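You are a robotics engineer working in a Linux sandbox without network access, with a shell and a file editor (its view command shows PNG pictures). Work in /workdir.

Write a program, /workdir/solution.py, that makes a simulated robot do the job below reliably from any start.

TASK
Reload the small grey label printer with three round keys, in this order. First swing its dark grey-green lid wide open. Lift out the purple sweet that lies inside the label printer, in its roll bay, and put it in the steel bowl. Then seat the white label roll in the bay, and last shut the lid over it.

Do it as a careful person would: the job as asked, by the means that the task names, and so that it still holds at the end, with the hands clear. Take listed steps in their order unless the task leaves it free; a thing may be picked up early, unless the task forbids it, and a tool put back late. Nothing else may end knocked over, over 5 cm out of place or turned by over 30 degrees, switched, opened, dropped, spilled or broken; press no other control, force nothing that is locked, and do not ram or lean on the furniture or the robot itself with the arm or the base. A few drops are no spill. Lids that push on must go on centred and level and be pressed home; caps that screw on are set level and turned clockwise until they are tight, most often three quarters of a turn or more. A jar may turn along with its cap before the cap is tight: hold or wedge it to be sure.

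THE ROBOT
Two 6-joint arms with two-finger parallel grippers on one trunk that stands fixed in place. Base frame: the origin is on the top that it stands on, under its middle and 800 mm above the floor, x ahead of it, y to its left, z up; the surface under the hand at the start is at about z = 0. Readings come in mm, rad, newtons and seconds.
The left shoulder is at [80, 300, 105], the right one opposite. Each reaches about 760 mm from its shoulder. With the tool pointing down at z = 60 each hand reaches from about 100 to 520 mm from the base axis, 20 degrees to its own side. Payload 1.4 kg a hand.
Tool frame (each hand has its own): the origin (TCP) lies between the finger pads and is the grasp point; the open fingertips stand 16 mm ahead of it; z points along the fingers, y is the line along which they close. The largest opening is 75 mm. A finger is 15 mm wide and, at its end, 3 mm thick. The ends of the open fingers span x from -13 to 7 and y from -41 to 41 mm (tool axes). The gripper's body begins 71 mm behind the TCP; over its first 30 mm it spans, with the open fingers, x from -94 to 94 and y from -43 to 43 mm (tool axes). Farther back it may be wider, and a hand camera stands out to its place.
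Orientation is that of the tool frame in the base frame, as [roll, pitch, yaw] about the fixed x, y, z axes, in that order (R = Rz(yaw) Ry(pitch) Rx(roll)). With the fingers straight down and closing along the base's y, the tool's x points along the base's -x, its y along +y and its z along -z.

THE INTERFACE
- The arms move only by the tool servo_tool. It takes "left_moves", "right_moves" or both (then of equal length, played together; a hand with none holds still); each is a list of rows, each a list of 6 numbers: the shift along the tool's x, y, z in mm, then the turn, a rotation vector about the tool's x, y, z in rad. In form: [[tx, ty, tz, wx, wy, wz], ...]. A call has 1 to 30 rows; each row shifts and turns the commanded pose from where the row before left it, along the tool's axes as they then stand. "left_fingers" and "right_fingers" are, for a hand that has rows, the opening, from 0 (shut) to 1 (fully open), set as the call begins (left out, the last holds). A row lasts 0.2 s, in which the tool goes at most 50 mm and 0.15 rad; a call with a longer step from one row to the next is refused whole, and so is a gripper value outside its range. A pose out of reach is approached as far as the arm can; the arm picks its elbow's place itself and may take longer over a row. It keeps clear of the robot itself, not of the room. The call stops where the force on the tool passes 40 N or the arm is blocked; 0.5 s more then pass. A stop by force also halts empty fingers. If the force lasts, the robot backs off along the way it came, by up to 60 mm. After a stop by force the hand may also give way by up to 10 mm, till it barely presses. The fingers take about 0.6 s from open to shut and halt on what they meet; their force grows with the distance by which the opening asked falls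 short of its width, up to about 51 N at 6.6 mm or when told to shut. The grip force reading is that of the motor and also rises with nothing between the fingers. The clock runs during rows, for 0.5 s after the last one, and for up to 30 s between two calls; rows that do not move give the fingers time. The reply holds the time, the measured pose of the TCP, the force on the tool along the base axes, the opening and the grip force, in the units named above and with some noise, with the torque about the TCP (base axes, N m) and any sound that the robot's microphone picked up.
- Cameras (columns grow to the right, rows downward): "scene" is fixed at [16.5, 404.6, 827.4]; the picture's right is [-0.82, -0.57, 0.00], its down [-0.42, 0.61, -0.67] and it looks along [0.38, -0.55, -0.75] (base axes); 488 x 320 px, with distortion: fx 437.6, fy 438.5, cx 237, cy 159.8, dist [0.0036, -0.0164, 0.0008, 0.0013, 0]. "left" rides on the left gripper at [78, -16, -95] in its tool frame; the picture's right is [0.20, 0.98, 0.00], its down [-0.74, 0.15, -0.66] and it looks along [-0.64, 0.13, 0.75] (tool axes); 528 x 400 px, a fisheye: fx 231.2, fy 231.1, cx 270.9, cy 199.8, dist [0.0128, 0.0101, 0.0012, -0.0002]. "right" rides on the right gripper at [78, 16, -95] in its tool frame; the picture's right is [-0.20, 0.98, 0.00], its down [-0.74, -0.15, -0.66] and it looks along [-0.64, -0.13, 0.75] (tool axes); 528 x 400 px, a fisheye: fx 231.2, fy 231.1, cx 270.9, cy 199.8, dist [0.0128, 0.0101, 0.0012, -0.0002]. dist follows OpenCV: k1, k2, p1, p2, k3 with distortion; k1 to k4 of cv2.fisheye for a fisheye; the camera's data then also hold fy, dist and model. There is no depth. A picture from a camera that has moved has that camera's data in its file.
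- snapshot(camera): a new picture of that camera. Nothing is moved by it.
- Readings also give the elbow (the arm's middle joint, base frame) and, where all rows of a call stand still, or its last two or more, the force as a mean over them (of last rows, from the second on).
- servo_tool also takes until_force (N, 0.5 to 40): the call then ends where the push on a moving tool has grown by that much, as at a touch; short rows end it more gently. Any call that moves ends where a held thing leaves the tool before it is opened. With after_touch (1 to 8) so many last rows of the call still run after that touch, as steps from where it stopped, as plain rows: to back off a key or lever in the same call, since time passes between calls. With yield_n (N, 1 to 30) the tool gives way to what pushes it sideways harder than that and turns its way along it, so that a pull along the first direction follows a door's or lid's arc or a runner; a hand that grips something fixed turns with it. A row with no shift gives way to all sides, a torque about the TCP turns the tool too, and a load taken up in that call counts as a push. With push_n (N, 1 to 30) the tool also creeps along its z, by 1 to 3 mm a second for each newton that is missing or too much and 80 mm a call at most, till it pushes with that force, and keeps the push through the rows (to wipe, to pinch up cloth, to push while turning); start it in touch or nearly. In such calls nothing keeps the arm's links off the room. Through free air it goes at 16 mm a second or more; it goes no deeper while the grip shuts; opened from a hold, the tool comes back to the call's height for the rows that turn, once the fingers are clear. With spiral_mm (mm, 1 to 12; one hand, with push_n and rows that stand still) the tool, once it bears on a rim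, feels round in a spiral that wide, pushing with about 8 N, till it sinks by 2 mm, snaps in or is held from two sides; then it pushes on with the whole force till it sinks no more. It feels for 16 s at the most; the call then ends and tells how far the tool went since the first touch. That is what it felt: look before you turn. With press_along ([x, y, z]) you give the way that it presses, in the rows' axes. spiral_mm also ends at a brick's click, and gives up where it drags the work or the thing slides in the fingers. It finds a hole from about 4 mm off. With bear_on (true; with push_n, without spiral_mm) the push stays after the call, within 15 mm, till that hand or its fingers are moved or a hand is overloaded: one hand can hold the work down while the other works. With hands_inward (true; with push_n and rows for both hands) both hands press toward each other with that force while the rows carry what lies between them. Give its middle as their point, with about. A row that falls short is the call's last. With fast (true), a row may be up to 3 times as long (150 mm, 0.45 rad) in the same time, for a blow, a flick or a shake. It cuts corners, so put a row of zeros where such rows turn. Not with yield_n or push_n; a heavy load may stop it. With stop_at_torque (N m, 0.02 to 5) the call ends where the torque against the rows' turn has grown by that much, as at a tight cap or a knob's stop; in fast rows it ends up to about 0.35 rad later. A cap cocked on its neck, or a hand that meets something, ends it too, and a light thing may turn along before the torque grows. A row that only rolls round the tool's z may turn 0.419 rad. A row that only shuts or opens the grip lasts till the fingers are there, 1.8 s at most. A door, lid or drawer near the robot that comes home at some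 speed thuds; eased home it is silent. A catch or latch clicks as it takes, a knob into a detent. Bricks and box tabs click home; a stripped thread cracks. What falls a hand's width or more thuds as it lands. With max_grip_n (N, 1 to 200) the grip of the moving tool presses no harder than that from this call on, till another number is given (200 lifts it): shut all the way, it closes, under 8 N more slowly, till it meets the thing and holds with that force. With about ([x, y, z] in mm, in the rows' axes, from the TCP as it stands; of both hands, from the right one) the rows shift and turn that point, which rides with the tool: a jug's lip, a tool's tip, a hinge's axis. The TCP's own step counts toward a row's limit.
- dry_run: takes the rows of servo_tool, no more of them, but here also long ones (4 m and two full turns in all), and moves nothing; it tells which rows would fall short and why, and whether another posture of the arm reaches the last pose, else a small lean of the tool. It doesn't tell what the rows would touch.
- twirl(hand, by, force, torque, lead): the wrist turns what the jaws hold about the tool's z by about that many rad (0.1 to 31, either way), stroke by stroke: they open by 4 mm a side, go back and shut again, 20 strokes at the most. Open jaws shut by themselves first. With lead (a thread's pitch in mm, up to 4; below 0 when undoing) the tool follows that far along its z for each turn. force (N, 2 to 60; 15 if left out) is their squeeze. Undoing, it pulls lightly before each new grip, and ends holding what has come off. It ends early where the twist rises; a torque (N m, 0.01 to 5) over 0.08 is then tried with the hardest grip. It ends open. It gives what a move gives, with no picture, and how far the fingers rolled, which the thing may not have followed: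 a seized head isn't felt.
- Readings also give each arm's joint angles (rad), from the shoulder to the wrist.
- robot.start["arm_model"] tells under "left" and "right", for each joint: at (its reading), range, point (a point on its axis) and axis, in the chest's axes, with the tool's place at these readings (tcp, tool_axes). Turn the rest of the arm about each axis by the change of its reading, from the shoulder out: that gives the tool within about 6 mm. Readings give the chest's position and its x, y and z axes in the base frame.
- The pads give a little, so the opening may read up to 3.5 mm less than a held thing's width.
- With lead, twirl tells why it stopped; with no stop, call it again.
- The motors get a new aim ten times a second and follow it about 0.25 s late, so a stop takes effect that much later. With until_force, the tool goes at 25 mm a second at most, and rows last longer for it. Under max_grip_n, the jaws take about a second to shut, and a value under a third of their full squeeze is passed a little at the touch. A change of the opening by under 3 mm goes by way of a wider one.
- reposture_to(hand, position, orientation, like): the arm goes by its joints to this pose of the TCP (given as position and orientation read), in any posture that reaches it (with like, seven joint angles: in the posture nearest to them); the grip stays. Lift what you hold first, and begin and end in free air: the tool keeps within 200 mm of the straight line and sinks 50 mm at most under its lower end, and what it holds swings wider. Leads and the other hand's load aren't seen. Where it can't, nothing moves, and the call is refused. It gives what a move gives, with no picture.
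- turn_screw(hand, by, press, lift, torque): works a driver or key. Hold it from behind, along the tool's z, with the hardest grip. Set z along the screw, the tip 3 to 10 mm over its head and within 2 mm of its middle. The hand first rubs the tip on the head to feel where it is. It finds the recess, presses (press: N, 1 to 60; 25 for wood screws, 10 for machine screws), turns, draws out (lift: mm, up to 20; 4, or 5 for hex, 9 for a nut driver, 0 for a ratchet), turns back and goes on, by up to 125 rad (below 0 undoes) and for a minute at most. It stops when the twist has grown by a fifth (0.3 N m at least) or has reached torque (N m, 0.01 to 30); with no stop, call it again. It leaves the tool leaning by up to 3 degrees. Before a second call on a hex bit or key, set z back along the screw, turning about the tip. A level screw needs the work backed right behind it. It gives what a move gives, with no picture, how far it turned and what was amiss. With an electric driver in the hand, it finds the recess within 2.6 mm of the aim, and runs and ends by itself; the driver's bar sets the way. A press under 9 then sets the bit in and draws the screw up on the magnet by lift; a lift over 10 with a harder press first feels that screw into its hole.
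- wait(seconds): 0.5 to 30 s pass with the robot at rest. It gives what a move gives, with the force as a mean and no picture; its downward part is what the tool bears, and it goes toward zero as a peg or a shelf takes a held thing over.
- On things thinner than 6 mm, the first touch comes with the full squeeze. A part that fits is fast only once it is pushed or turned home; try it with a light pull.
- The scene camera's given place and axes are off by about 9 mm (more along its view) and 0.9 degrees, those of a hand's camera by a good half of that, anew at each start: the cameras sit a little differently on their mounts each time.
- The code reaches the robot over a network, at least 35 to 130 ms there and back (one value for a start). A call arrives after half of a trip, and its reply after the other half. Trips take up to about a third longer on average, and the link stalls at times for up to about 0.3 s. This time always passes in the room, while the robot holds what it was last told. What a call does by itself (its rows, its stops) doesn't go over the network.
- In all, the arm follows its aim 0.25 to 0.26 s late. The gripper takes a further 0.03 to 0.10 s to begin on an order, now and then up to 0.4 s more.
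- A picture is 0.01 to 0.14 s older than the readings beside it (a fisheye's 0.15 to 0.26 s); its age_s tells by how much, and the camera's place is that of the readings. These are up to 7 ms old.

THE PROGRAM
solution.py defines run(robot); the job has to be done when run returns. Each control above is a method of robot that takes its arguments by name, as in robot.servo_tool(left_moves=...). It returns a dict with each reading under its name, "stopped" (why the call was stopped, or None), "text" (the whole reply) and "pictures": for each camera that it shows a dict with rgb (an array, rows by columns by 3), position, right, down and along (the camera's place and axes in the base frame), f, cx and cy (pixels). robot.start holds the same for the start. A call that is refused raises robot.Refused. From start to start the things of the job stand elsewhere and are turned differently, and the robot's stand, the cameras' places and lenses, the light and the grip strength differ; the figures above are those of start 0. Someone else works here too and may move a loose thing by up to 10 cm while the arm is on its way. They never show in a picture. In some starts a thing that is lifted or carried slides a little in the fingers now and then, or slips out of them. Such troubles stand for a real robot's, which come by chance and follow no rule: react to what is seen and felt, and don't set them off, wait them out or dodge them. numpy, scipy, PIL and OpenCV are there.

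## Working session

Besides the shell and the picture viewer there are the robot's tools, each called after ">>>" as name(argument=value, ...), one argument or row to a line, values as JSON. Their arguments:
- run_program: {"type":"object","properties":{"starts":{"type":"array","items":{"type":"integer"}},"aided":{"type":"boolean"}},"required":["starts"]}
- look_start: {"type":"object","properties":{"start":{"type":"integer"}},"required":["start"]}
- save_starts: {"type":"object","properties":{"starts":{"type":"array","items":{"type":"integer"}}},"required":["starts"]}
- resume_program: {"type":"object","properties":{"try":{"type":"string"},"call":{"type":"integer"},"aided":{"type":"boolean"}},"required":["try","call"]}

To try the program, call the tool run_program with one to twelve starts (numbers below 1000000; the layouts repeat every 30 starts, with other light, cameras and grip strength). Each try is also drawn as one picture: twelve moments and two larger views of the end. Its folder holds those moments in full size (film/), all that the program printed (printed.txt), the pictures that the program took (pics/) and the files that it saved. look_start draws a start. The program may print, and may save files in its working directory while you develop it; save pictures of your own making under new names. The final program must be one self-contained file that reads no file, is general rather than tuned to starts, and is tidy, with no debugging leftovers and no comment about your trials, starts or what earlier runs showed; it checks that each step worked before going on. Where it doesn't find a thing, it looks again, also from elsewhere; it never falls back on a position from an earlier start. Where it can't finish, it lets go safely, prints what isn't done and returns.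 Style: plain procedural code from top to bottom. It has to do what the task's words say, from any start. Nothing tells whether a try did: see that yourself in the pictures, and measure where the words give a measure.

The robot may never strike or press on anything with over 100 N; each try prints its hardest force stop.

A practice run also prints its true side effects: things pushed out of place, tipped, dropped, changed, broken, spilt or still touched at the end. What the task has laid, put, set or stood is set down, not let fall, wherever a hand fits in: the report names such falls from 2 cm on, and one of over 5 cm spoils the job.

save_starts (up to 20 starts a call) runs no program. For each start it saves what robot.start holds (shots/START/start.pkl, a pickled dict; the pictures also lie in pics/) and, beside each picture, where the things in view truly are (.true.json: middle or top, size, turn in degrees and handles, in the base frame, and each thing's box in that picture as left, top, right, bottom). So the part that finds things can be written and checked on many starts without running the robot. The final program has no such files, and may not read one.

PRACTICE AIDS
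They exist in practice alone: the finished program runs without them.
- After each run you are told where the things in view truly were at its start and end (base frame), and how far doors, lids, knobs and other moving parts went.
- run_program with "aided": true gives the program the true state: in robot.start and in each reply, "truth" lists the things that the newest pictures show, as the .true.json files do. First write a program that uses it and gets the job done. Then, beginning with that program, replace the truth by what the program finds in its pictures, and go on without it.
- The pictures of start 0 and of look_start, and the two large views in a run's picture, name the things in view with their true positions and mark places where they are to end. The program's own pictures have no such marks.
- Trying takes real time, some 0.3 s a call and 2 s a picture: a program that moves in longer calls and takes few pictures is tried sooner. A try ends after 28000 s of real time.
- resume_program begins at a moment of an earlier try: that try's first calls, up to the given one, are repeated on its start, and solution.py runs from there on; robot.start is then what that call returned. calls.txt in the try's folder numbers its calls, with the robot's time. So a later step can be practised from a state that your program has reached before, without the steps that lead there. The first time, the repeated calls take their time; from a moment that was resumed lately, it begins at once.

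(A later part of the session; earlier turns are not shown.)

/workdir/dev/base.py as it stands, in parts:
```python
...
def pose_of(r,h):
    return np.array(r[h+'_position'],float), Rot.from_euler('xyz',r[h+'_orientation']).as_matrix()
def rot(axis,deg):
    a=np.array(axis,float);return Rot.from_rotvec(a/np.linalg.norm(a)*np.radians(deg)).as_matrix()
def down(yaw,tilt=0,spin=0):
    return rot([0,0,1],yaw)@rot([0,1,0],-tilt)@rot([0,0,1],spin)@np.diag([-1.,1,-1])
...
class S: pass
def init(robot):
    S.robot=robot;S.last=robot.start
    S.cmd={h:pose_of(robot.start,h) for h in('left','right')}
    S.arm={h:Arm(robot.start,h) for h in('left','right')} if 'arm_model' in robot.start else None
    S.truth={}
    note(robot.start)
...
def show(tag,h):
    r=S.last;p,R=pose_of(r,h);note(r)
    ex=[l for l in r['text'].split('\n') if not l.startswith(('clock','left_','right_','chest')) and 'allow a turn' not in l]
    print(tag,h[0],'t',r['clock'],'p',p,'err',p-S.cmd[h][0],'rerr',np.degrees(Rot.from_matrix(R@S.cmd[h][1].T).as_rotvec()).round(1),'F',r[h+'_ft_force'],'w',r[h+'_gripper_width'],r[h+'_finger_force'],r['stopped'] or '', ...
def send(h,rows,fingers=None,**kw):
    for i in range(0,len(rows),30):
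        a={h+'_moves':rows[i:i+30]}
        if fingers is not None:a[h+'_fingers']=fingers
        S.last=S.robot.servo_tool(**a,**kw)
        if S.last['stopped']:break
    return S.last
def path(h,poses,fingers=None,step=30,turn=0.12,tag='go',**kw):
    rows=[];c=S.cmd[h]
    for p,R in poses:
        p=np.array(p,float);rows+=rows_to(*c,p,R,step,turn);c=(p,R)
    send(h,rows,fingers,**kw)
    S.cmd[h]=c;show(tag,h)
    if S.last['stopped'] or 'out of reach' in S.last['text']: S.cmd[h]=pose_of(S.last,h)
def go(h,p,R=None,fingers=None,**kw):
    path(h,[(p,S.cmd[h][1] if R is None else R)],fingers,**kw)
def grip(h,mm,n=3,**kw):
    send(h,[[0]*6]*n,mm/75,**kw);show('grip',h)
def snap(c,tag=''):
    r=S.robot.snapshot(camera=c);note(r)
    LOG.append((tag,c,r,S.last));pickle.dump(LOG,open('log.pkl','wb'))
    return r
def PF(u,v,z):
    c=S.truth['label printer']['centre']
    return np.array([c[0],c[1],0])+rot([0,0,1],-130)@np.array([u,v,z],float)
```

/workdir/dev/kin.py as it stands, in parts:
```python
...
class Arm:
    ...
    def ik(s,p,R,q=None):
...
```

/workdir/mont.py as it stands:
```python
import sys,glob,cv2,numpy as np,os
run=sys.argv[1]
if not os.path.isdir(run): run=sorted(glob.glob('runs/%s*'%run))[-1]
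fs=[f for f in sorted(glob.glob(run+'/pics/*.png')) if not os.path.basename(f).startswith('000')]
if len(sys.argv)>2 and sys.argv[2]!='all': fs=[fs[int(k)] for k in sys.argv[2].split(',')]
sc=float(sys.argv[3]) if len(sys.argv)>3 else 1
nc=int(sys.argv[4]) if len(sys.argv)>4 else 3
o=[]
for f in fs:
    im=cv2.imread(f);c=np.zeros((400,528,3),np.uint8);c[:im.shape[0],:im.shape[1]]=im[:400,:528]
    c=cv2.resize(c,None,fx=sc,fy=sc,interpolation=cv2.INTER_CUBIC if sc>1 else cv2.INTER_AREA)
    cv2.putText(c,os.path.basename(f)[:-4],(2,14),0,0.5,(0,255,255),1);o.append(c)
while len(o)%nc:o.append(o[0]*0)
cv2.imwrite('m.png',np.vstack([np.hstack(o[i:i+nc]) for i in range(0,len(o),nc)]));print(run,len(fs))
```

```bash
cd /workdir; cat > dev/e1.py <<'E'
def run(robot):
    init(robot)
    U=rot([0,0,1],-130)[:,0]
    go('left',[330,250,190],down(-10,20))
    go('left',PF(-20,-100,200),down(-55,25))
    go('right',[330,-250,190],down(10,20))
    off=np.array([-1.3,3.1,8.2])
    R=down(50,25)
    go('right',PF(5,1.4,150)+off,R,fingers=30/75);snap('right')
    go('right',PF(5,1.4,122)+off,R);snap('right');snap('left')
    go('right',PF(5,1.4,114)+off,R,step=3);snap('right');snap('left')
    grip('right',0,5);snap('right')
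    piv=PF(0,111,89)+off;p0=S.cmd['right'][0]
    def arc(a,b):
        path('right',[(piv+rot(U,-t)@(p0-piv),rot(U,-t)@R) for t in np.linspace(a,b,int(abs(b-a)/3)+1)[1:]]);snap('right');show('s','right')
    arc(0,6);arc(6,15);arc(15,30);arc(30,45);snap('left')
    grip('right',30,5);snap('left');show('s','right')
    p,Q=S.cmd['right']
    go('right',p-Q[:,2]*30);snap('left');snap('scene');show('s','right')
E
cat dev/base.py dev/kin.py dev/e1.py > solution.py
```

```text
(no output)
```

>>> run_program(
  starts=[0],
  aided=true,
)

```text
start 0: the program ran to its end; ended at 21 s after 27 calls; force stops 0; side effects: none; picture: runs/005_start0/film.png
truly, at the start (base frame, mm): lid of the label printer middle [306.0, -22.0, 92.0], turned to -0.0 degrees (shut 0.0, open 105.0); steel mixing bowl middle [540.0, 159.0, 40.0], turned 66.0 degrees; label roll middle [245.0, -178.0, 21.0], turned 84.0 degrees; purple tub lid middle [370.0, 430.0, 64.0], turned -90.0 degrees; label printer cord middle [363.0, -221.0, 9.0]; label printer plug middle [518.0, -248.0, 21.0], turned -129.0 degrees; tub with the purple lid middle [370.0, 430.0, 33.0], turned -90.0 degrees; green tub lid middle [230.0, 430.0, 64.0], turned -90.0 degrees; tub with the green lid middle [230.0, 430.0, 33.0], turned -90.0 degrees; shop scale middle [370.0, -530.0, 210.0], turned -90.0 degrees; power key of the label printer middle [258.0, 68.0, 89.0], slid to -0.0 (shut 0.0, open 2.0); green sweets key of the label printer middle [234.0, 39.0, 89.0], slid to -0.0 (shut 0.0, open 2.0); sweet scoop middle [300.0, 565.0, 21.0], turned 2.0 degrees; label printer middle [267.0, 11.0, 44.0], turned -130.0 degrees; purple sweets key of the label printer middle [210.0, 9.0,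 89.0], slid to -0.0 (shut 0.0, open 2.0); tongs middle [326.0, 690.0, 15.0], turned 0.0 degrees
truly, at the end (base frame, mm): lid of the label printer middle [306.0, -22.0, 92.0], turned to -0.0 degrees (shut 0.0, open 105.0); purple sweet middle [305.0, -21.0, 49.0], turned -90.0 degrees; steel mixing bowl middle [540.0, 159.0, 40.0], turned 66.0 degrees; label roll middle [245.0, -178.0, 21.0], turned 84.0 degrees; power key of the label printer middle [258.0, 68.0, 89.0], slid to -0.0 (shut 0.0, open 2.0); green sweets key of the label printer middle [234.0, 39.0, 89.0], slid to -0.0 (shut 0.0, open 2.0); purple sweets key of the label printer middle [210.0, 9.0, 89.0], slid to -0.0 (shut 0.0, open 2.0); label printer middle [267.0, 11.0, 44.0], turned -130.0 degrees; label printer cord middle [363.0, -221.0, 9.0]; label printer plug middle [518.0, -248.0, 21.0], turned -129.0 degrees; green tub lid middle [230.0, 430.0, 64.0], turned -90.0 degrees; tub with the green lid middle [230.0, 430.0, 33.0], turned -90.0 degrees; purple tub lid middle [370.0, 430.0, 64.0], turned -90.0 degrees; tub with the purple lid middle [370.0, 430.0, 33.0], turned -90.0 degrees
truly, parts that move: lid of the label printer turns from 0 (shut) to 105 (open) degrees: -0 at the start, -0 to 44.8 on the way, -0 at the end; power key of the label printer slides from 0 (shut) to 2 (open) mm: -0 at the start, -0 to -0 on the way, -0 at the end; green sweets key of the label printer slides from 0 (shut) to 2 (open) mm: -0 at the start, -0 to -0 on the way, -0 at the end; purple sweets key of the label printer slides from 0 (shut) to 2 (open) mm: -0 at the start, -0 to -0 on the way, -0 at the end
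go l t 1.4 p [329.3 248.  189.7] err [-0.7 -2.  -0.3] rerr [-0.2  0.2 -0.5] F [2.0, 0.0, 1.1] w 75.0 0.0  lid -0.0 
go l t 3.4 p [200.1  89.5 199.2] err [-3.15 -1.1  -0.8 ] rerr [ 0.1  0.3 -0.4] F [-0.3, 2.4, -2.5] w 75.0 0.1  lid -0.0 
go r t 4.9 p [ 329.4 -249.5  191.2] err [-0.6  0.5  1.2] rerr [0.2 0.6 0.2] F [2.9, -0.4, 1.7] w 74.9 0.0  lid -0.0 
go r t 7.2 p [262.2   8.  157.4] err [-1.36 -1.37 -0.8 ] rerr [-0.1  0.3 -0.3] F [-2.2, -4.4, -2.4] w 30.4 0.0  lid -0.0 
go r t 8.1 p [263.7   8.9 128.9] err [ 0.14 -0.47 -1.3 ] rerr [-0.   0.1 -0.4] F [0.2, 1.3, 1.6] w 30.4 0.0  lid -0.0 
go r t 9.5 p [263.5   9.5 122.4] err [-0.06  0.13  0.2 ] rerr [-0.   0.1 -0.3] F [-0.3, 0.5, 1.3] w 30.4 0.0  lid -0.0 
grip r t 11.4 p [262.5  10.5 122.6] err [-1.06  1.13  0.4 ] rerr [0.3 0.6 0. ] F [-2.6, -1.8, 0.2] w 5.5 51.7  lid 0.1 
go r t 12.5 p [264.9   8.4 131.9] err [-1.12  1.1  -1.62] rerr [ 0.1  0.2 -0.1] F [-3.3, -1.0, -1.5] w 5.5 51.1  lid 5.0 
s r t 12.5 p [264.9   8.4 131.9] err [-1.12  1.1  -1.62] rerr [ 0.1  0.2 -0.1] F [-3.3, -1.0, -1.5] w 5.5 51.1  lid 5.0 
go r t 13.8 p [270.7   3.4 148.5] err [-0.68  0.59 -1.21] rerr [0.1 0.1 0.2] F [-3.6, -2.6, -3.1] w 5.5 50.7  lid 14.4 
s r t 13.8 p [270.7   3.4 148.5] err [-0.68  0.59 -1.21] rerr [0.1 0.1 0.2] F [-3.6, -2.6, -3.1] w 5.5 50.7  lid 14.4 
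go r t 15.5 p [284.2  -9.4 171.7] err [-0.18 -1.3  -1.95] rerr [-0.5 -0.4  0.4] F [-3.3, -1.4, -3.4] w 5.5 51.2  lid 29.5 
s r t 15.5 p [284.2  -9.4 171.7] err [-0.18 -1.3  -1.95] rerr [-0.5 -0.4  0.4] F [-3.3, -1.4, -3.4] w 5.5 51.2  lid 29.5 
go r t 17.2 p [302.6 -24.8 189.9] err [ 0.91 -2.17 -2.48] rerr [-0.9 -0.9  0.8] F [-6.0, -1.3, -7.2] w 5.6 51.0  lid 44.8 
s r t 17.2 p [302.6 -24.8 189.9] err [ 0.91 -2.17 -2.48] rerr [-0.9 -0.9  0.8] F [-6.0, -1.3, -7.2] w 5.6 51.0  lid 44.8 
grip r t 20.0 p [302.  -24.8 189.4] err [ 0.31 -2.17 -2.98] rerr [-0.9 -0.9  0.9] F [0.5, 0.0, 0.4] w 30.5 0.1  lid -0.0 ['heard: thud']
s r t 20.0 p [302.  -24.8 189.4] err [ 0.31 -2.17 -2.98] rerr [-0.9 -0.9  0.9] F [0.5, 0.0, 0.4] w 30.5 0.1  lid -0.0 ['heard: thud']
go r t 20.9 p [310.3 -44.9 210.2] err [ 2.03 -0.2  -1.4 ] rerr [-0.6 -0.1 -0.3] F [-2.3, 0.3, -2.0] w 30.5 0.2  lid -0.0 
s r t 20.9 p [310.3 -44.9 210.2] err [ 2.03 -0.2  -1.4 ] rerr [-0.6 -0.1 -0.3] F [-2.3, 0.3, -2.0] w 30.5 0.2  lid -0.0
```

```bash
cd /workdir; python3 mont.py "" all 0.8 4
```

```text
runs/005_start0 14
```

View /workdir/m.png

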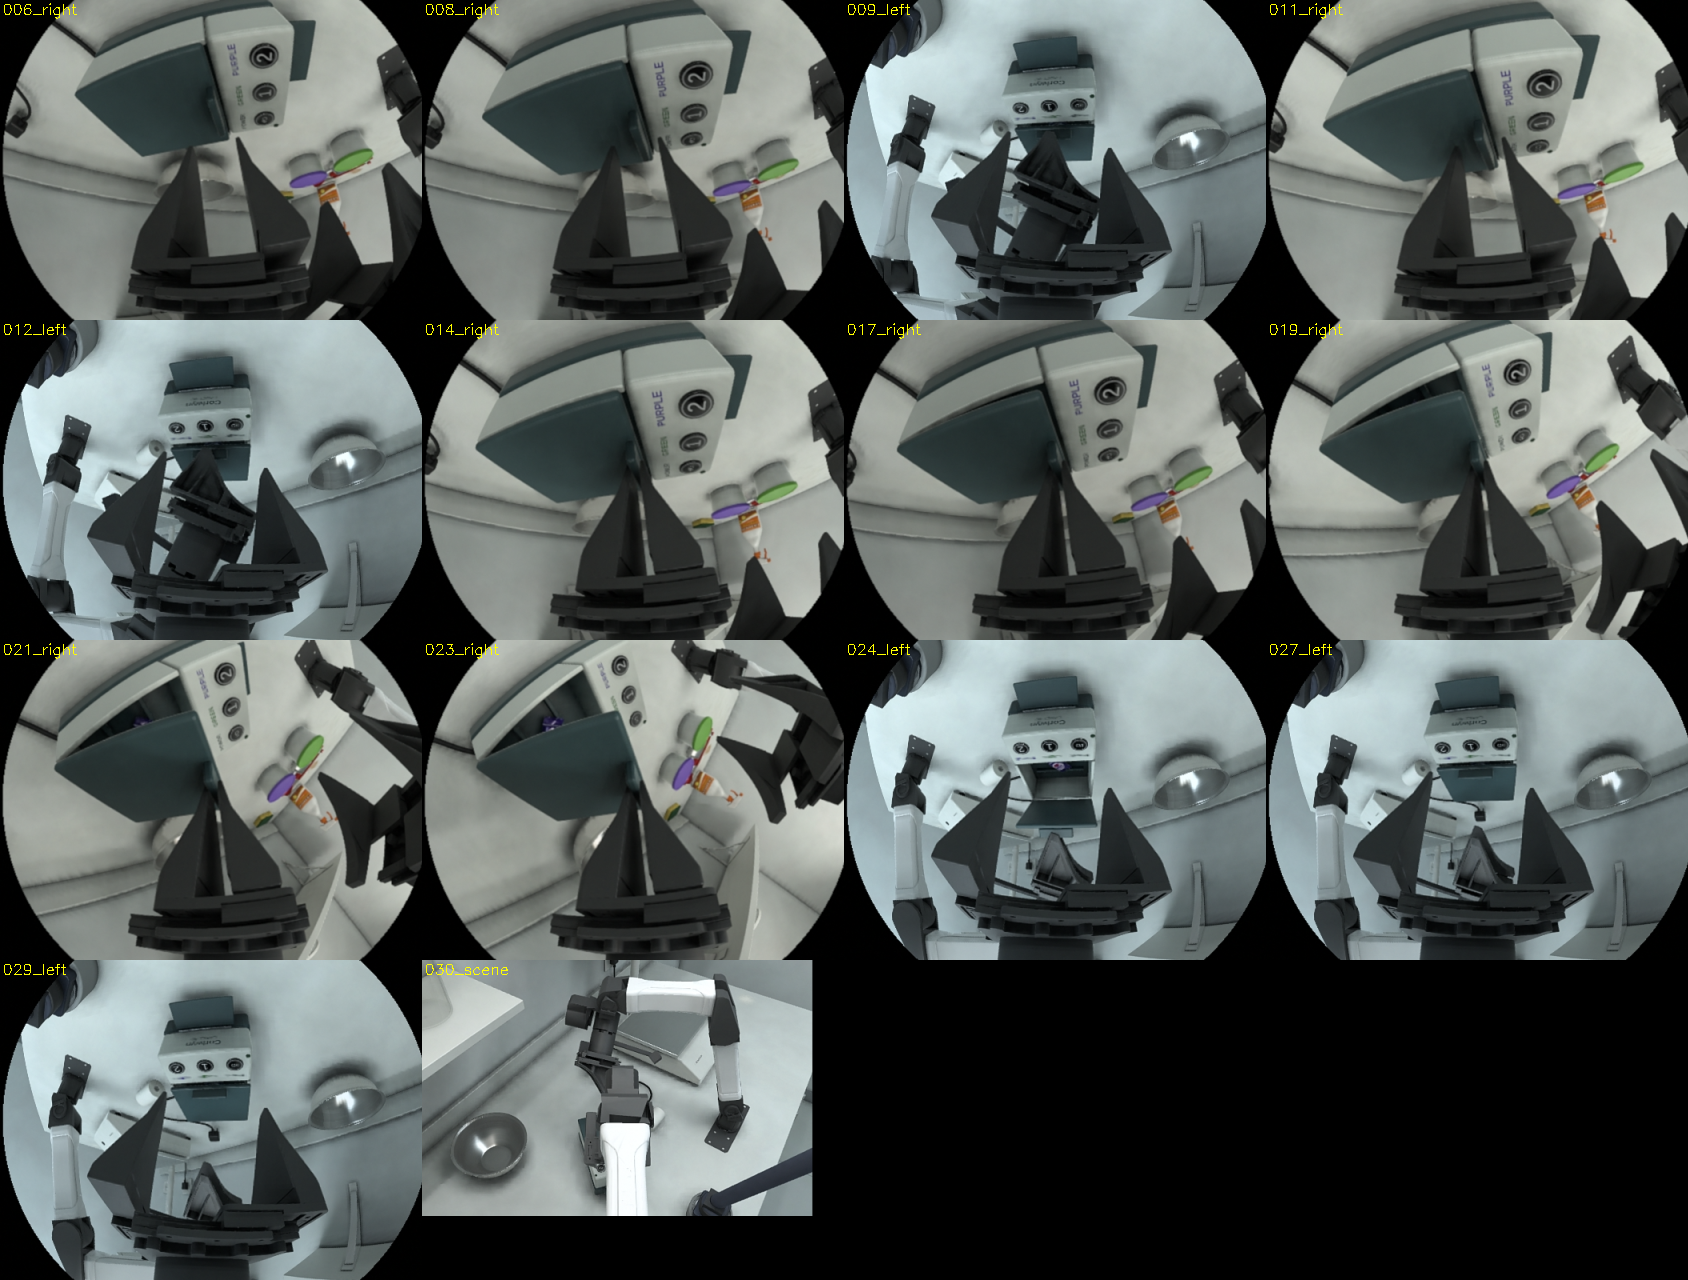

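```bash
cd /workdir; cat > t.py <<'E'
for f in ['base','kin','cam']:exec(open(f'dev/{f}.py').read())
s=pickle.load(open('shots/0/start.pkl','rb'))
A=Arm(s,'right')
U=rot([0,0,1],-130)[:,0]
for dy in(-100,-50,0,50):
  S.truth={'label printer':{'centre':[267,11+dy,44]}}
  for tilt in(45,55,65,75,85):
    q=None;o=[];q0=None
    for th in range(0,106,5):
        Q=rot(U,-th);piv=PF(0,111,89);R=Q@down(50,tilt);p=piv+Q@(PF(0,1.4,99)-piv)-R[:,2]*16
        q,m=A.ik(p,R,q);o.append(m)
        if q0 is None:q0=q.copy()
    print(dy,tilt,np.array(o)[[0,6,12,15,17,18,19,20,21]],q0,q)
E
python3 t.py
```

```text
-100 45 [ 0.65  0.79  0.31 -0.24 -0.75 -0.97 -1.16 -1.3  -1.41] [ 0.75 -0.49  2.41  0.44  1.48 -0.09] [-0.16  0.96  1.49  2.95  0.29 -2.06]
-100 55 [ 0.47  0.71  0.29  0.11 -0.28 -0.89 -1.27 -1.46 -1.57] [ 0.73 -0.64  2.59  0.24  1.46 -0.08] [-0.19  0.86  1.79  3.11  0.17 -2.39]
-100 65 [ 0.28  0.51  0.32  0.15  0.07  0.05 -0.16 -0.66 -0.9 ] [ 0.71 -0.77  2.77  0.02  1.42 -0.07] [-0.22  0.62  2.29 -2.44  0.12  2.9 ]
-100 75 [ 0.1   0.31  0.42  0.29  0.23  0.21  0.2   0.12 -0.06] [ 0.69 -0.87  2.95 -0.24  1.39 -0.05] [-0.23  0.25  2.57 -1.56  0.22  2.12]
-100 85 [-0.08  0.12  0.25  0.3   0.33  0.34  0.35  0.28  0.17] [ 0.67 -0.86  3.13 -0.61  1.37 -0.02] [-0.23  0.02  2.68 -1.19  0.39  1.89]
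-50 45 [ 0.74  0.91  0.36  0.15 -0.23 -0.96 -1.4  -1.59 -1.69] [ 0.91 -0.33  2.31  0.37  1.59  0.02] [-0.02  0.93  1.67  3.22  0.21 -2.48]
-50 55 [ 0.55  0.72  0.4   0.19  0.08  0.05 -0.31 -0.78 -0.97] [ 0.91 -0.46  2.51  0.13  1.6   0.02] [-0.05  0.72  2.14 -2.51  0.16  3.01]
-50 65 [ 0.36  0.52  0.49  0.32  0.24  0.21  0.2   0.   -0.24] [ 0.91 -0.55  2.7  -0.14  1.61  0.02] [-0.06  0.41  2.46 -1.78  0.24  2.28]
-50 75 [0.17 0.33 0.42 0.43 0.43 0.4  0.35 0.21 0.07] [ 0.92 -0.59  2.88 -0.46  1.62  0.01] [-0.06  0.18  2.6  -1.39  0.39  1.99]
-50 85 [0.01 0.16 0.27 0.3  0.32 0.33 0.33 0.29 0.19] [ 0.92 -0.47  3.05 -0.92  1.62  0.  ] [-0.03 -0.01  2.71 -1.17  0.58  1.87]
0 45 [ 0.87  0.99  0.44  0.21  0.07  0.03 -0.5  -0.89 -1.06] [ 1.02 -0.16  2.19  0.33  1.67  0.1 ] [ 0.11  0.83  1.92 -2.55  0.19  3.12]
0 55 [ 0.66  0.78  0.53  0.33  0.23  0.2   0.19 -0.13 -0.4 ] [ 1.03 -0.27  2.39  0.07  1.7   0.09] [ 0.1   0.56  2.29 -1.93  0.25  2.42]
0 65 [ 0.47  0.58  0.62  0.49  0.41  0.38  0.32  0.15 -0.02] [ 1.05 -0.34  2.58 -0.23  1.73  0.08] [ 0.1   0.34  2.47 -1.54  0.39  2.08]
0 75 [0.29 0.4  0.45 0.46 0.45 0.45 0.37 0.25 0.13] [ 1.06 -0.33  2.76 -0.59  1.76  0.05] [ 0.12  0.17  2.6  -1.32  0.57  1.93]
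0 85 [0.14 0.24 0.32 0.34 0.35 0.35 0.35 0.3  0.2 ] [ 1.08 -0.2   2.91 -1.06  1.77  0.02] [ 0.17  0.    2.69 -1.15  0.78  1.85]
50 45 [ 1.03  1.09  0.54  0.31  0.2   0.16  0.1  -0.26 -0.52] [1.1  0.01 2.03 0.33 1.73 0.16] [ 0.24  0.72  2.05 -2.05  0.25  2.58]
50 55 [ 0.81  0.87  0.67  0.47  0.37  0.34  0.28  0.07 -0.13] [ 1.12 -0.09  2.24  0.04  1.77  0.14] [ 0.24  0.51  2.29 -1.65  0.37  2.19]
50 65 [0.62 0.68 0.68 0.65 0.57 0.49 0.35 0.21 0.06] [ 1.14 -0.14  2.44 -0.28  1.81  0.12] [ 0.25  0.34  2.44 -1.42  0.54  2.  ]
50 75 [0.44 0.5  0.52 0.52 0.51 0.49 0.38 0.27 0.16] [ 1.16 -0.12  2.61 -0.65  1.85  0.08] [ 0.29  0.19  2.55 -1.27  0.74  1.9 ]
50 85 [0.31 0.36 0.4  0.41 0.41 0.41 0.4  0.3  0.21] [ 1.17  0.    2.75 -1.09  1.87  0.03] [ 0.35  0.05  2.64 -1.15  0.97  1.85]
```

```bash
cd /workdir; cat > dev/e1.py <<'E'
def run(robot):
    init(robot)
    U=rot([0,0,1],-130)[:,0]
    go('left',[330,250,190],down(-10,20))
    go('left',PF(-20,-120,200),down(-55,25))
    go('right',[330,-250,190],down(10,20))
    off=np.array([-1.3,3.1,8.2])
    R=down(50,65)
    at=lambda u,v,z:PF(u,v,z)+off-R[:,2]*16
    go('right',at(0,1.4,170),down(50,40),fingers=30/75);snap('right')
    go('right',at(0,1.4,135),R);snap('right');snap('left')
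    go('right',at(0,1.4,112),R);snap('right');snap('left')
    go('right',at(0,1.4,82),R,step=2,until_force=4);snap('right');snap('left')
    p,_=pose_of(S.last,'right')
    send('right',[[0]*6]);show('z','right')
    go('right',p+[0,0,3],R)
    grip('right',0,5);snap('left')
    p0=S.cmd['right'][0]
    piv=PF(0,111,89)+off;piv[2]=(p+R[:,2]*16)[2]-7-3
    def arc(a,b):
        path('right',[(piv+rot(U,-t)@(p0-piv),rot(U,-t)@R) for t in np.linspace(a,b,int(abs(b-a)/3)+1)[1:]]);snap('right');show('s','right')
    arc(0,30);arc(30,60);arc(60,85);snap('left');arc(85,100);snap('left')
    grip('right',30,5);snap('left');show('s','right')
    p,Q=S.cmd['right']
    go('right',p+U*50);snap('right');snap('left');snap('scene');show('s','right')
    go('left',PF(0,20,180),down(-45,15));snap('left')
    go('left',PF(0,50,140),down(-40,0));snap('left')
E
cat dev/base.py dev/kin.py dev/e1.py > solution.py
```

```text
(no output)
```

>>> run_program(
  starts=[0],
  aided=true,
)

```text
start 0: the program ran to its end; ended at 33 s after 38 calls; force stops 0; side effects: none; picture: runs/006_start0/film.png
truly, at the start (base frame, mm): lid of the label printer middle [306.0, -22.0, 92.0], turned to -0.0 degrees (shut 0.0, open 105.0); steel mixing bowl middle [540.0, 159.0, 40.0], turned 66.0 degrees; label roll middle [245.0, -178.0, 21.0], turned 84.0 degrees; purple tub lid middle [370.0, 430.0, 64.0], turned -90.0 degrees; label printer cord middle [363.0, -221.0, 9.0]; label printer plug middle [518.0, -248.0, 21.0], turned -129.0 degrees; tub with the purple lid middle [370.0, 430.0, 33.0], turned -90.0 degrees; green tub lid middle [230.0, 430.0, 64.0], turned -90.0 degrees; tub with the green lid middle [230.0, 430.0, 33.0], turned -90.0 degrees; shop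 scale middle [370.0, -530.0, 210.0], turned -90.0 degrees; power key of the label printer middle [258.0, 68.0, 89.0], slid to -0.0 (shut 0.0, open 2.0); green sweets key of the label printer middle [234.0, 39.0, 89.0], slid to -0.0 (shut 0.0, open 2.0); sweet scoop middle [300.0, 565.0, 21.0], turned 2.0 degrees; label printer middle [267.0, 11.0, 44.0], turned -130.0 degrees; purple sweets key of the label printer middle [210.0, 9.0, 89.0], slid to -0.0 (shut 0.0, open 2.0); tongs middle [326.0, 690.0, 15.0], turned 0.0 degrees
truly, at the end (base frame, mm): lid of the label printer middle [358.0, -71.0, 148.0], turned to 98.4 degrees (shut 0.0, open 105.0); purple sweet middle [303.0, -22.0, 49.0], turned -91.0 degrees; steel mixing bowl middle [540.0, 159.0, 40.0], turned 66.0 degrees; label roll middle [245.0, -178.0, 21.0], turned 84.0 degrees; roll bay of the label printer top [303.0, -22.0, 39.0], turned -131.0 degrees; green sweets key of the label printer middle [234.0, 39.0, 89.0], slid to -0.0 (shut 0.0, open 2.0); power key of the label printer middle [259.0, 67.0, 89.0], slid to -0.0 (shut 0.0, open 2.0); purple sweets key of the label printer middle [209.0, 10.0, 89.0], slid to -0.0 (shut 0.0, open 2.0); label printer middle [266.0, 10.0, 44.0], turned -131.0 degrees; label printer cord middle [361.0, -223.0, 9.0]; label printer plug middle [518.0, -248.0, 21.0], turned -129.0 degrees; shop scale middle [370.0, -530.0, 210.0], turned -90.0 degrees
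truly, parts that move: lid of the label printer turns from 0 (shut) to 105 (open) degrees: -0 at the start, -0 to 98.4 on the way, 98.4 at the end; power key of the label printer slides from 0 (shut) to 2 (open) mm: -0 at the start, -0 to -0 on the way, -0 at the end; green sweets key of the label printer slides from 0 (shut) to 2 (open) mm: -0 at the start, -0 to -0 on the way, -0 at the end; purple sweets key of the label printer slides from 0 (shut) to 2 (open) mm: -0 at the start, -0 to -0 on the way, -0 at the end
d by as much as was asked; the commanded pose now lies on the row's line, as far along as the tool got lid -0.0 ["stopped in row 14 (right hand): the force on the tool changed by as much as was asked; the commanded pose now lies on the row's line, as far along as the tool got"]
z r t 14.2 p [261.2  11.1 118.8] err [-0.1  0.  -0.1] rerr [-0.1  0.   0. ] F [1.7, 1.2, -0.8] w 30.4 0.0  lid -0.0 
go r t 15.0 p [261.2   9.1 119.9] err [-0.1 -2.  -2. ] rerr [-0.4  0.3  0. ] F [-0.9, -2.5, -0.1] w 30.4 0.0  lid -0.0 
grip r t 16.8 p [260.3   9.7 119.5] err [-1.  -1.4 -2.4] rerr [-0.2  0.8 -0. ] F [-0.4, 1.0, 1.1] w 5.6 51.0  lid 0.0 
go r t 19.5 p [279.2  -7.8 170.1] err [-1.21 -2.87 -5.37] rerr [-1.5 -0.   0.2] F [-2.1, -2.9, -5.5] w 5.6 51.5  lid 28.9 
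s r t 19.5 p [279.2  -7.8 170.1] err [-1.21 -2.87 -5.37] rerr [-1.5 -0.   0.2] F [-2.1, -2.9, -5.5] w 5.6 51.5  lid 28.9 
go r t 22.1 p [314.1 -37.6 201.6] err [-3.38 -1.56 -7.8 ] rerr [-2.2 -0.3  0.8] F [-0.1, -3.9, -0.4] w 5.6 51.3  lid 58.5 
s r t 22.1 p [314.1 -37.6 201.6] err [-3.38 -1.56 -7.8 ] rerr [-2.2 -0.3  0.8] F [-0.1, -3.9, -0.4] w 5.6 51.3  lid 58.5 
go r t 24.5 p [352.2 -68.5 207.5] err [-2.81 -0.97 -8.37] rerr [-1.6 -0.1  0.8] F [0.2, -2.0, -5.8] w 5.6 50.8  lid 84.2 
s r t 24.5 p [352.2 -68.5 207.5] err [-2.81 -0.97 -8.37] rerr [-1.6 -0.1  0.8] F [0.2, -2.0, -5.8] w 5.6 50.8  lid 84.2 
go r t 26.3 p [372.9 -87.1 201.7] err [-4.4  -0.86 -7.74] rerr [-1.9 -1.2  0.8] F [-2.6, 0.5, -4.2] w 5.6 51.2  lid 97.9 
s r t 26.3 p [372.9 -87.1 201.7] err [-4.4  -0.86 -7.74] rerr [-1.9 -1.2  0.8] F [-2.6, 0.5, -4.2] w 5.6 51.2  lid 97.9 
grip r t 28.3 p [375.6 -88.2 206.7] err [-1.7  -1.96 -2.74] rerr [-0.8  0.2  0.1] F [-1.0, -0.1, 1.2] w 29.6 0.1  lid 98.4 
s r t 28.3 p [375.6 -88.2 206.7] err [-1.7  -1.96 -2.74] rerr [-0.8  0.2  0.1] F [-1.0, -0.1, 1.2] w 29.6 0.1  lid 98.4 
go r t 29.4 p [ 345.8 -124.9  206.5] err [ 0.64 -0.36 -2.94] rerr [-0.8  0.6 -0.1] F [3.2, 0.0, -1.5] w 29.6 0.0  lid 98.4 
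s r t 29.4 p [ 345.8 -124.9  206.5] err [ 0.64 -0.36 -2.94] rerr [-0.8  0.6 -0.1] F [3.2, 0.0, -1.5] w 29.6 0.0  lid 98.4 
go l t 31.3 p [277.6  -6.1 178.6] err [-3.72 -3.24 -1.4 ] rerr [-0.2 -0.1 -0.6] F [-2.7, 2.4, -2.5] w 75.0 0.1  lid 98.4 
go l t 32.6 p [293.  -17.1 150.7] err [-11.3    5.04  10.7 ] rerr [-3.7 -4.1 -2.3] F [-4.1, 3.7, -2.2] w 75.0 0.0  lid 98.4 ['left hand out of reach, approached as far as the arm can: row 3 (row 3: joint 4 at its end (1 is at the shoulder); short by 15.0 mm and 0.087 rad)']
```

```bash
cd /workdir; python3 mont.py "" all 0.8 4; grep -v '^s ' runs/006*/printed.txt | head -12
```

```text
runs/006_start0 20
go l t 1.5 p [329.3 247.5 189.5] err [-0.7 -2.5 -0.5] rerr [-0.1  0.3 -0.5] F [3.0, -0.3, 2.2] w 75.0 0.0  lid -0.0 
go l t 3.5 p [184.7 101.9 199.3] err [-3.23 -1.56 -0.7 ] rerr [ 0.1  0.1 -0.4] F [0.8, 0.9, 1.1] w 75.0 0.1  lid -0.0 
go r t 4.9 p [ 329.6 -249.9  191.2] err [-0.4  0.1  1.2] rerr [0.3 0.3 0.1] F [2.1, 0.0, 1.6] w 74.9 0.0  lid -0.0 
go r t 7.2 p [254.9   1.4 183.4] err [-2.55 -0.69 -1.56] rerr [-0.3  0.6 -0. ] F [-1.5, -3.6, -2.2] w 30.4 0.0  lid -0.0 
go r t 8.7 p [256.4   1.1 147.5] err [-1.05 -0.99 -2.46] rerr [-0.3  0.6  0.1] F [2.1, 1.2, 1.5] w 30.4 0.1  lid -0.0 
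go r t 9.7 p [255.7   0.5 125. ] err [-1.75 -1.59 -1.96] rerr [-0.2  0.5 -0.1] F [-0.8, 0.1, 1.7] w 30.4 0.0  lid -0.0 
go r t 13.2 p [261.3  11.1 118.9] err [ 3.85  9.01 21.94] rerr [ 3.7 -2.1  0. ] F [1.5, 2.1, -0.4] w 30.4 0.0 stopped in row 14 (right hand): the force on the tool changed by as much as was asked; the commanded pose now lies on the row's line, as far along as the tool got lid -0.0 ["stopped in row 14 (right hand): the force on the tool changed by as much as was asked; the commanded pose now lies on the row's line, as far along as the tool got"]
z r t 14.2 p [261.2  11.1 118.8] err [-0.1  0.  -0.1] rerr [-0.1  0.   0. ] F [1.7, 1.2, -0.8] w 30.4 0.0  lid -0.0 
go r t 15.0 p [261.2   9.1 119.9] err [-0.1 -2.  -2. ] rerr [-0.4  0.3  0. ] F [-0.9, -2.5, -0.1] w 30.4 0.0  lid -0.0 
grip r t 16.8 p [260.3   9.7 119.5] err [-1.  -1.4 -2.4] rerr [-0.2  0.8 -0. ] F [-0.4, 1.0, 1.1] w 5.6 51.0  lid 0.0 
go r t 19.5 p [279.2  -7.8 170.1] err [-1.21 -2.87 -5.37] rerr [-1.5 -0.   0.2] F [-2.1, -2.9, -5.5] w 5.6 51.5  lid 28.9 
go r t 22.1 p [314.1 -37.6 201.6] err [-3.38 -1.56 -7.8 ] rerr [-2.2 -0.3  0.8] F [-0.1, -3.9, -0.4] w 5.6 51.3  lid 58.5 
```

View /workdir/m.png

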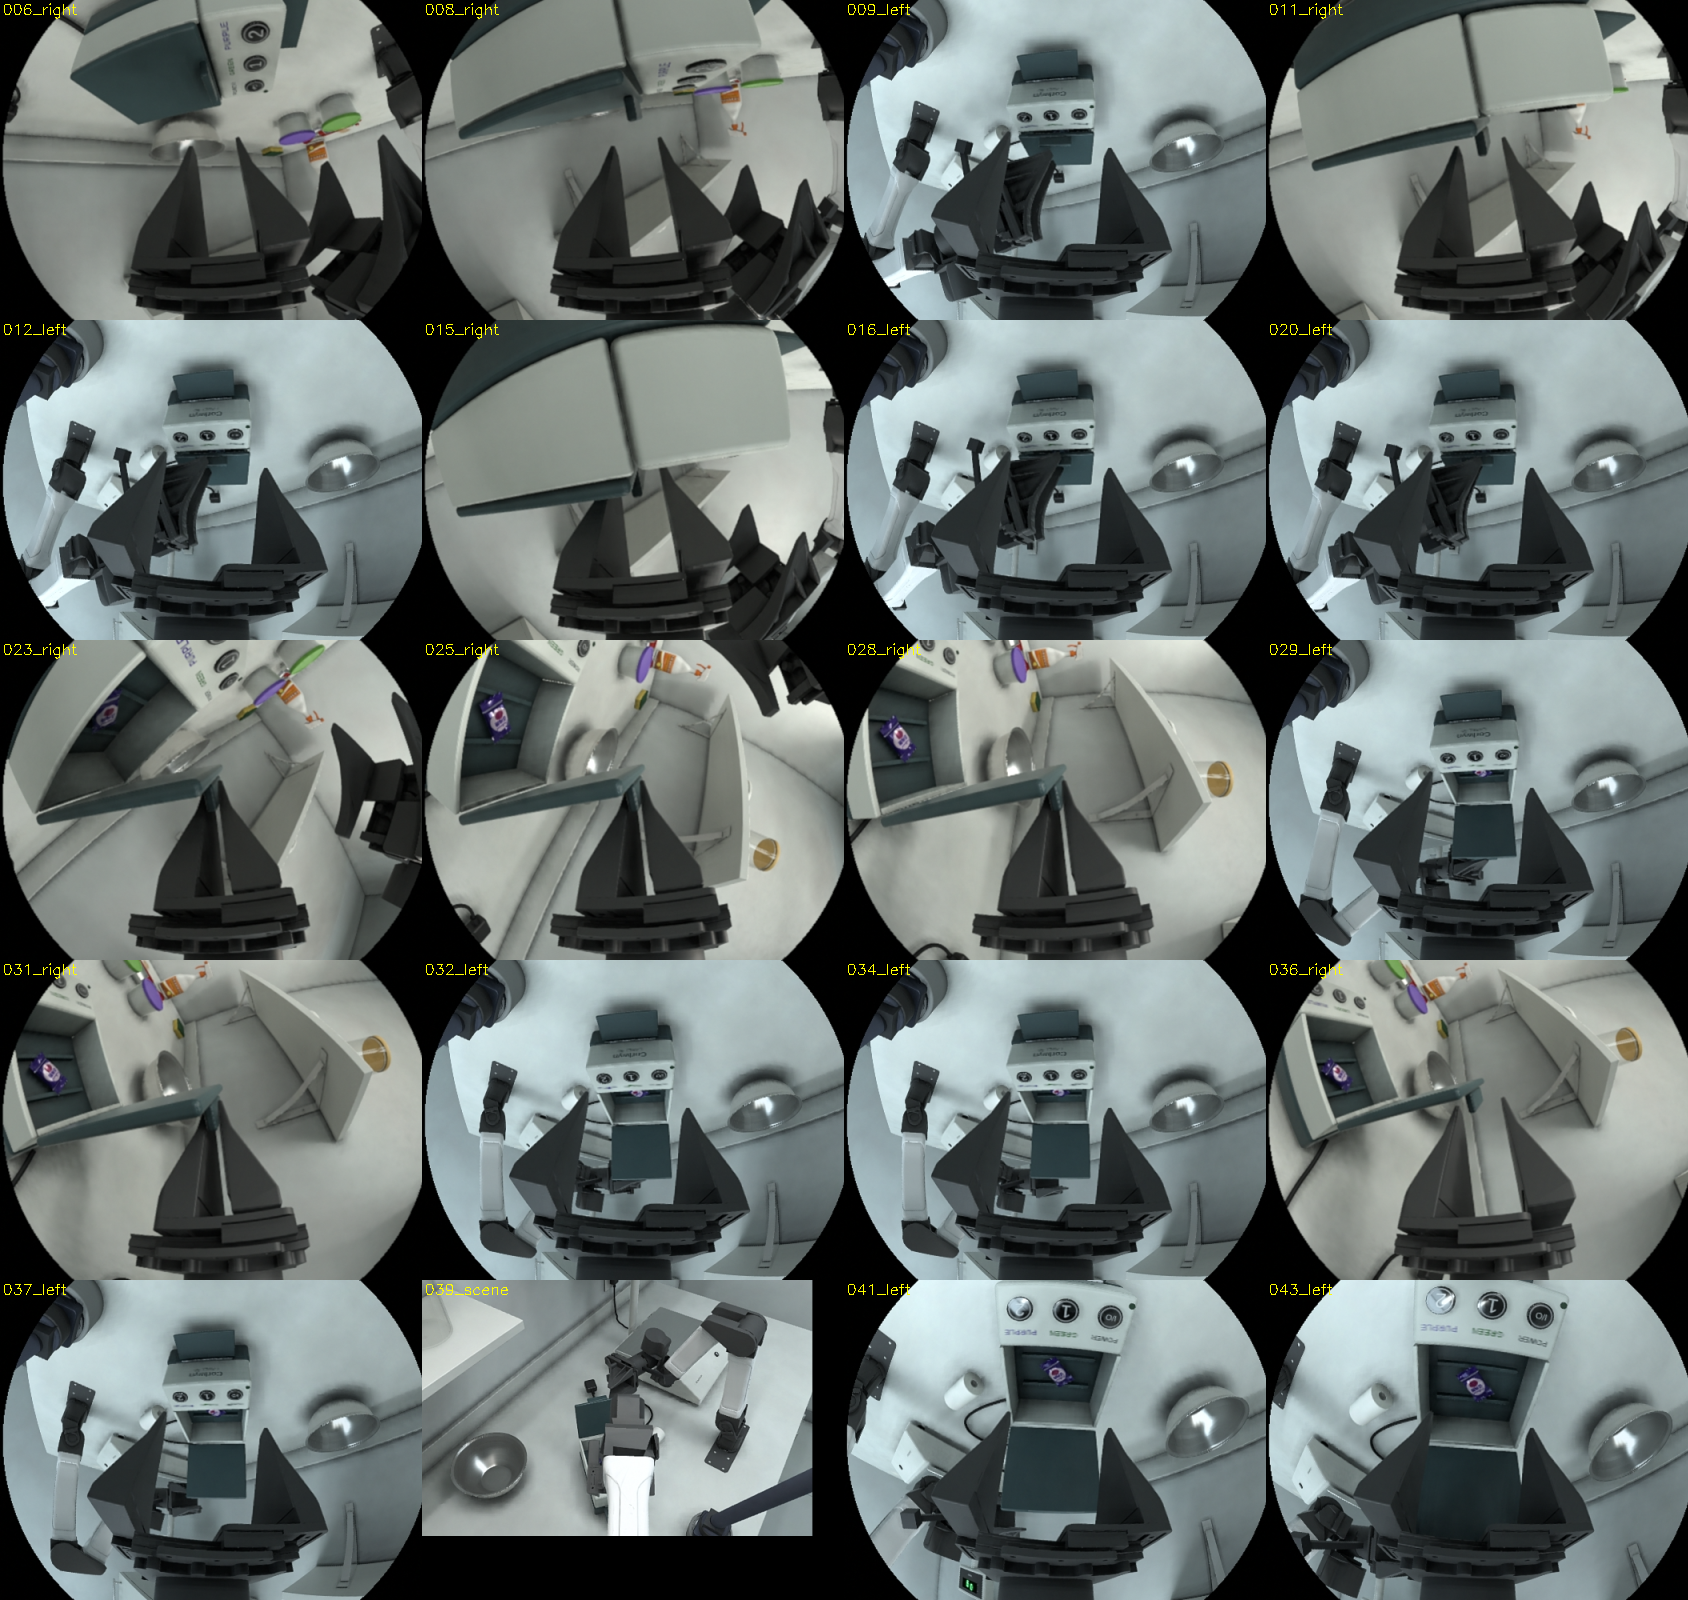

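```bash
cd /workdir
cat > crop.py <<'E'
import sys,cv2,numpy as np
o=[]
for a in sys.argv[2:]:
    f,x,y,w,h=a.split(',');x,y,w,h=map(int,(x,y,w,h))
    im=cv2.imread(f)[y:y+h,x:x+w];im=((im/255.)**0.6*255).astype(np.uint8)
    s=float(sys.argv[1]);o.append(cv2.resize(im,None,fx=s,fy=s,interpolation=cv2.INTER_CUBIC))
H=max(i.shape[0] for i in o)
cv2.imwrite('m.png',np.hstack([np.pad(i,((0,H-i.shape[0]),(0,0),(0,0))) for i in o]))
E
python3 crop.py 4 runs/006_start0/pics/043_left.png,160,0,200,230 runs/006_start0/pics/028_right.png,0,0,200,260
```

```text
(no output)
```

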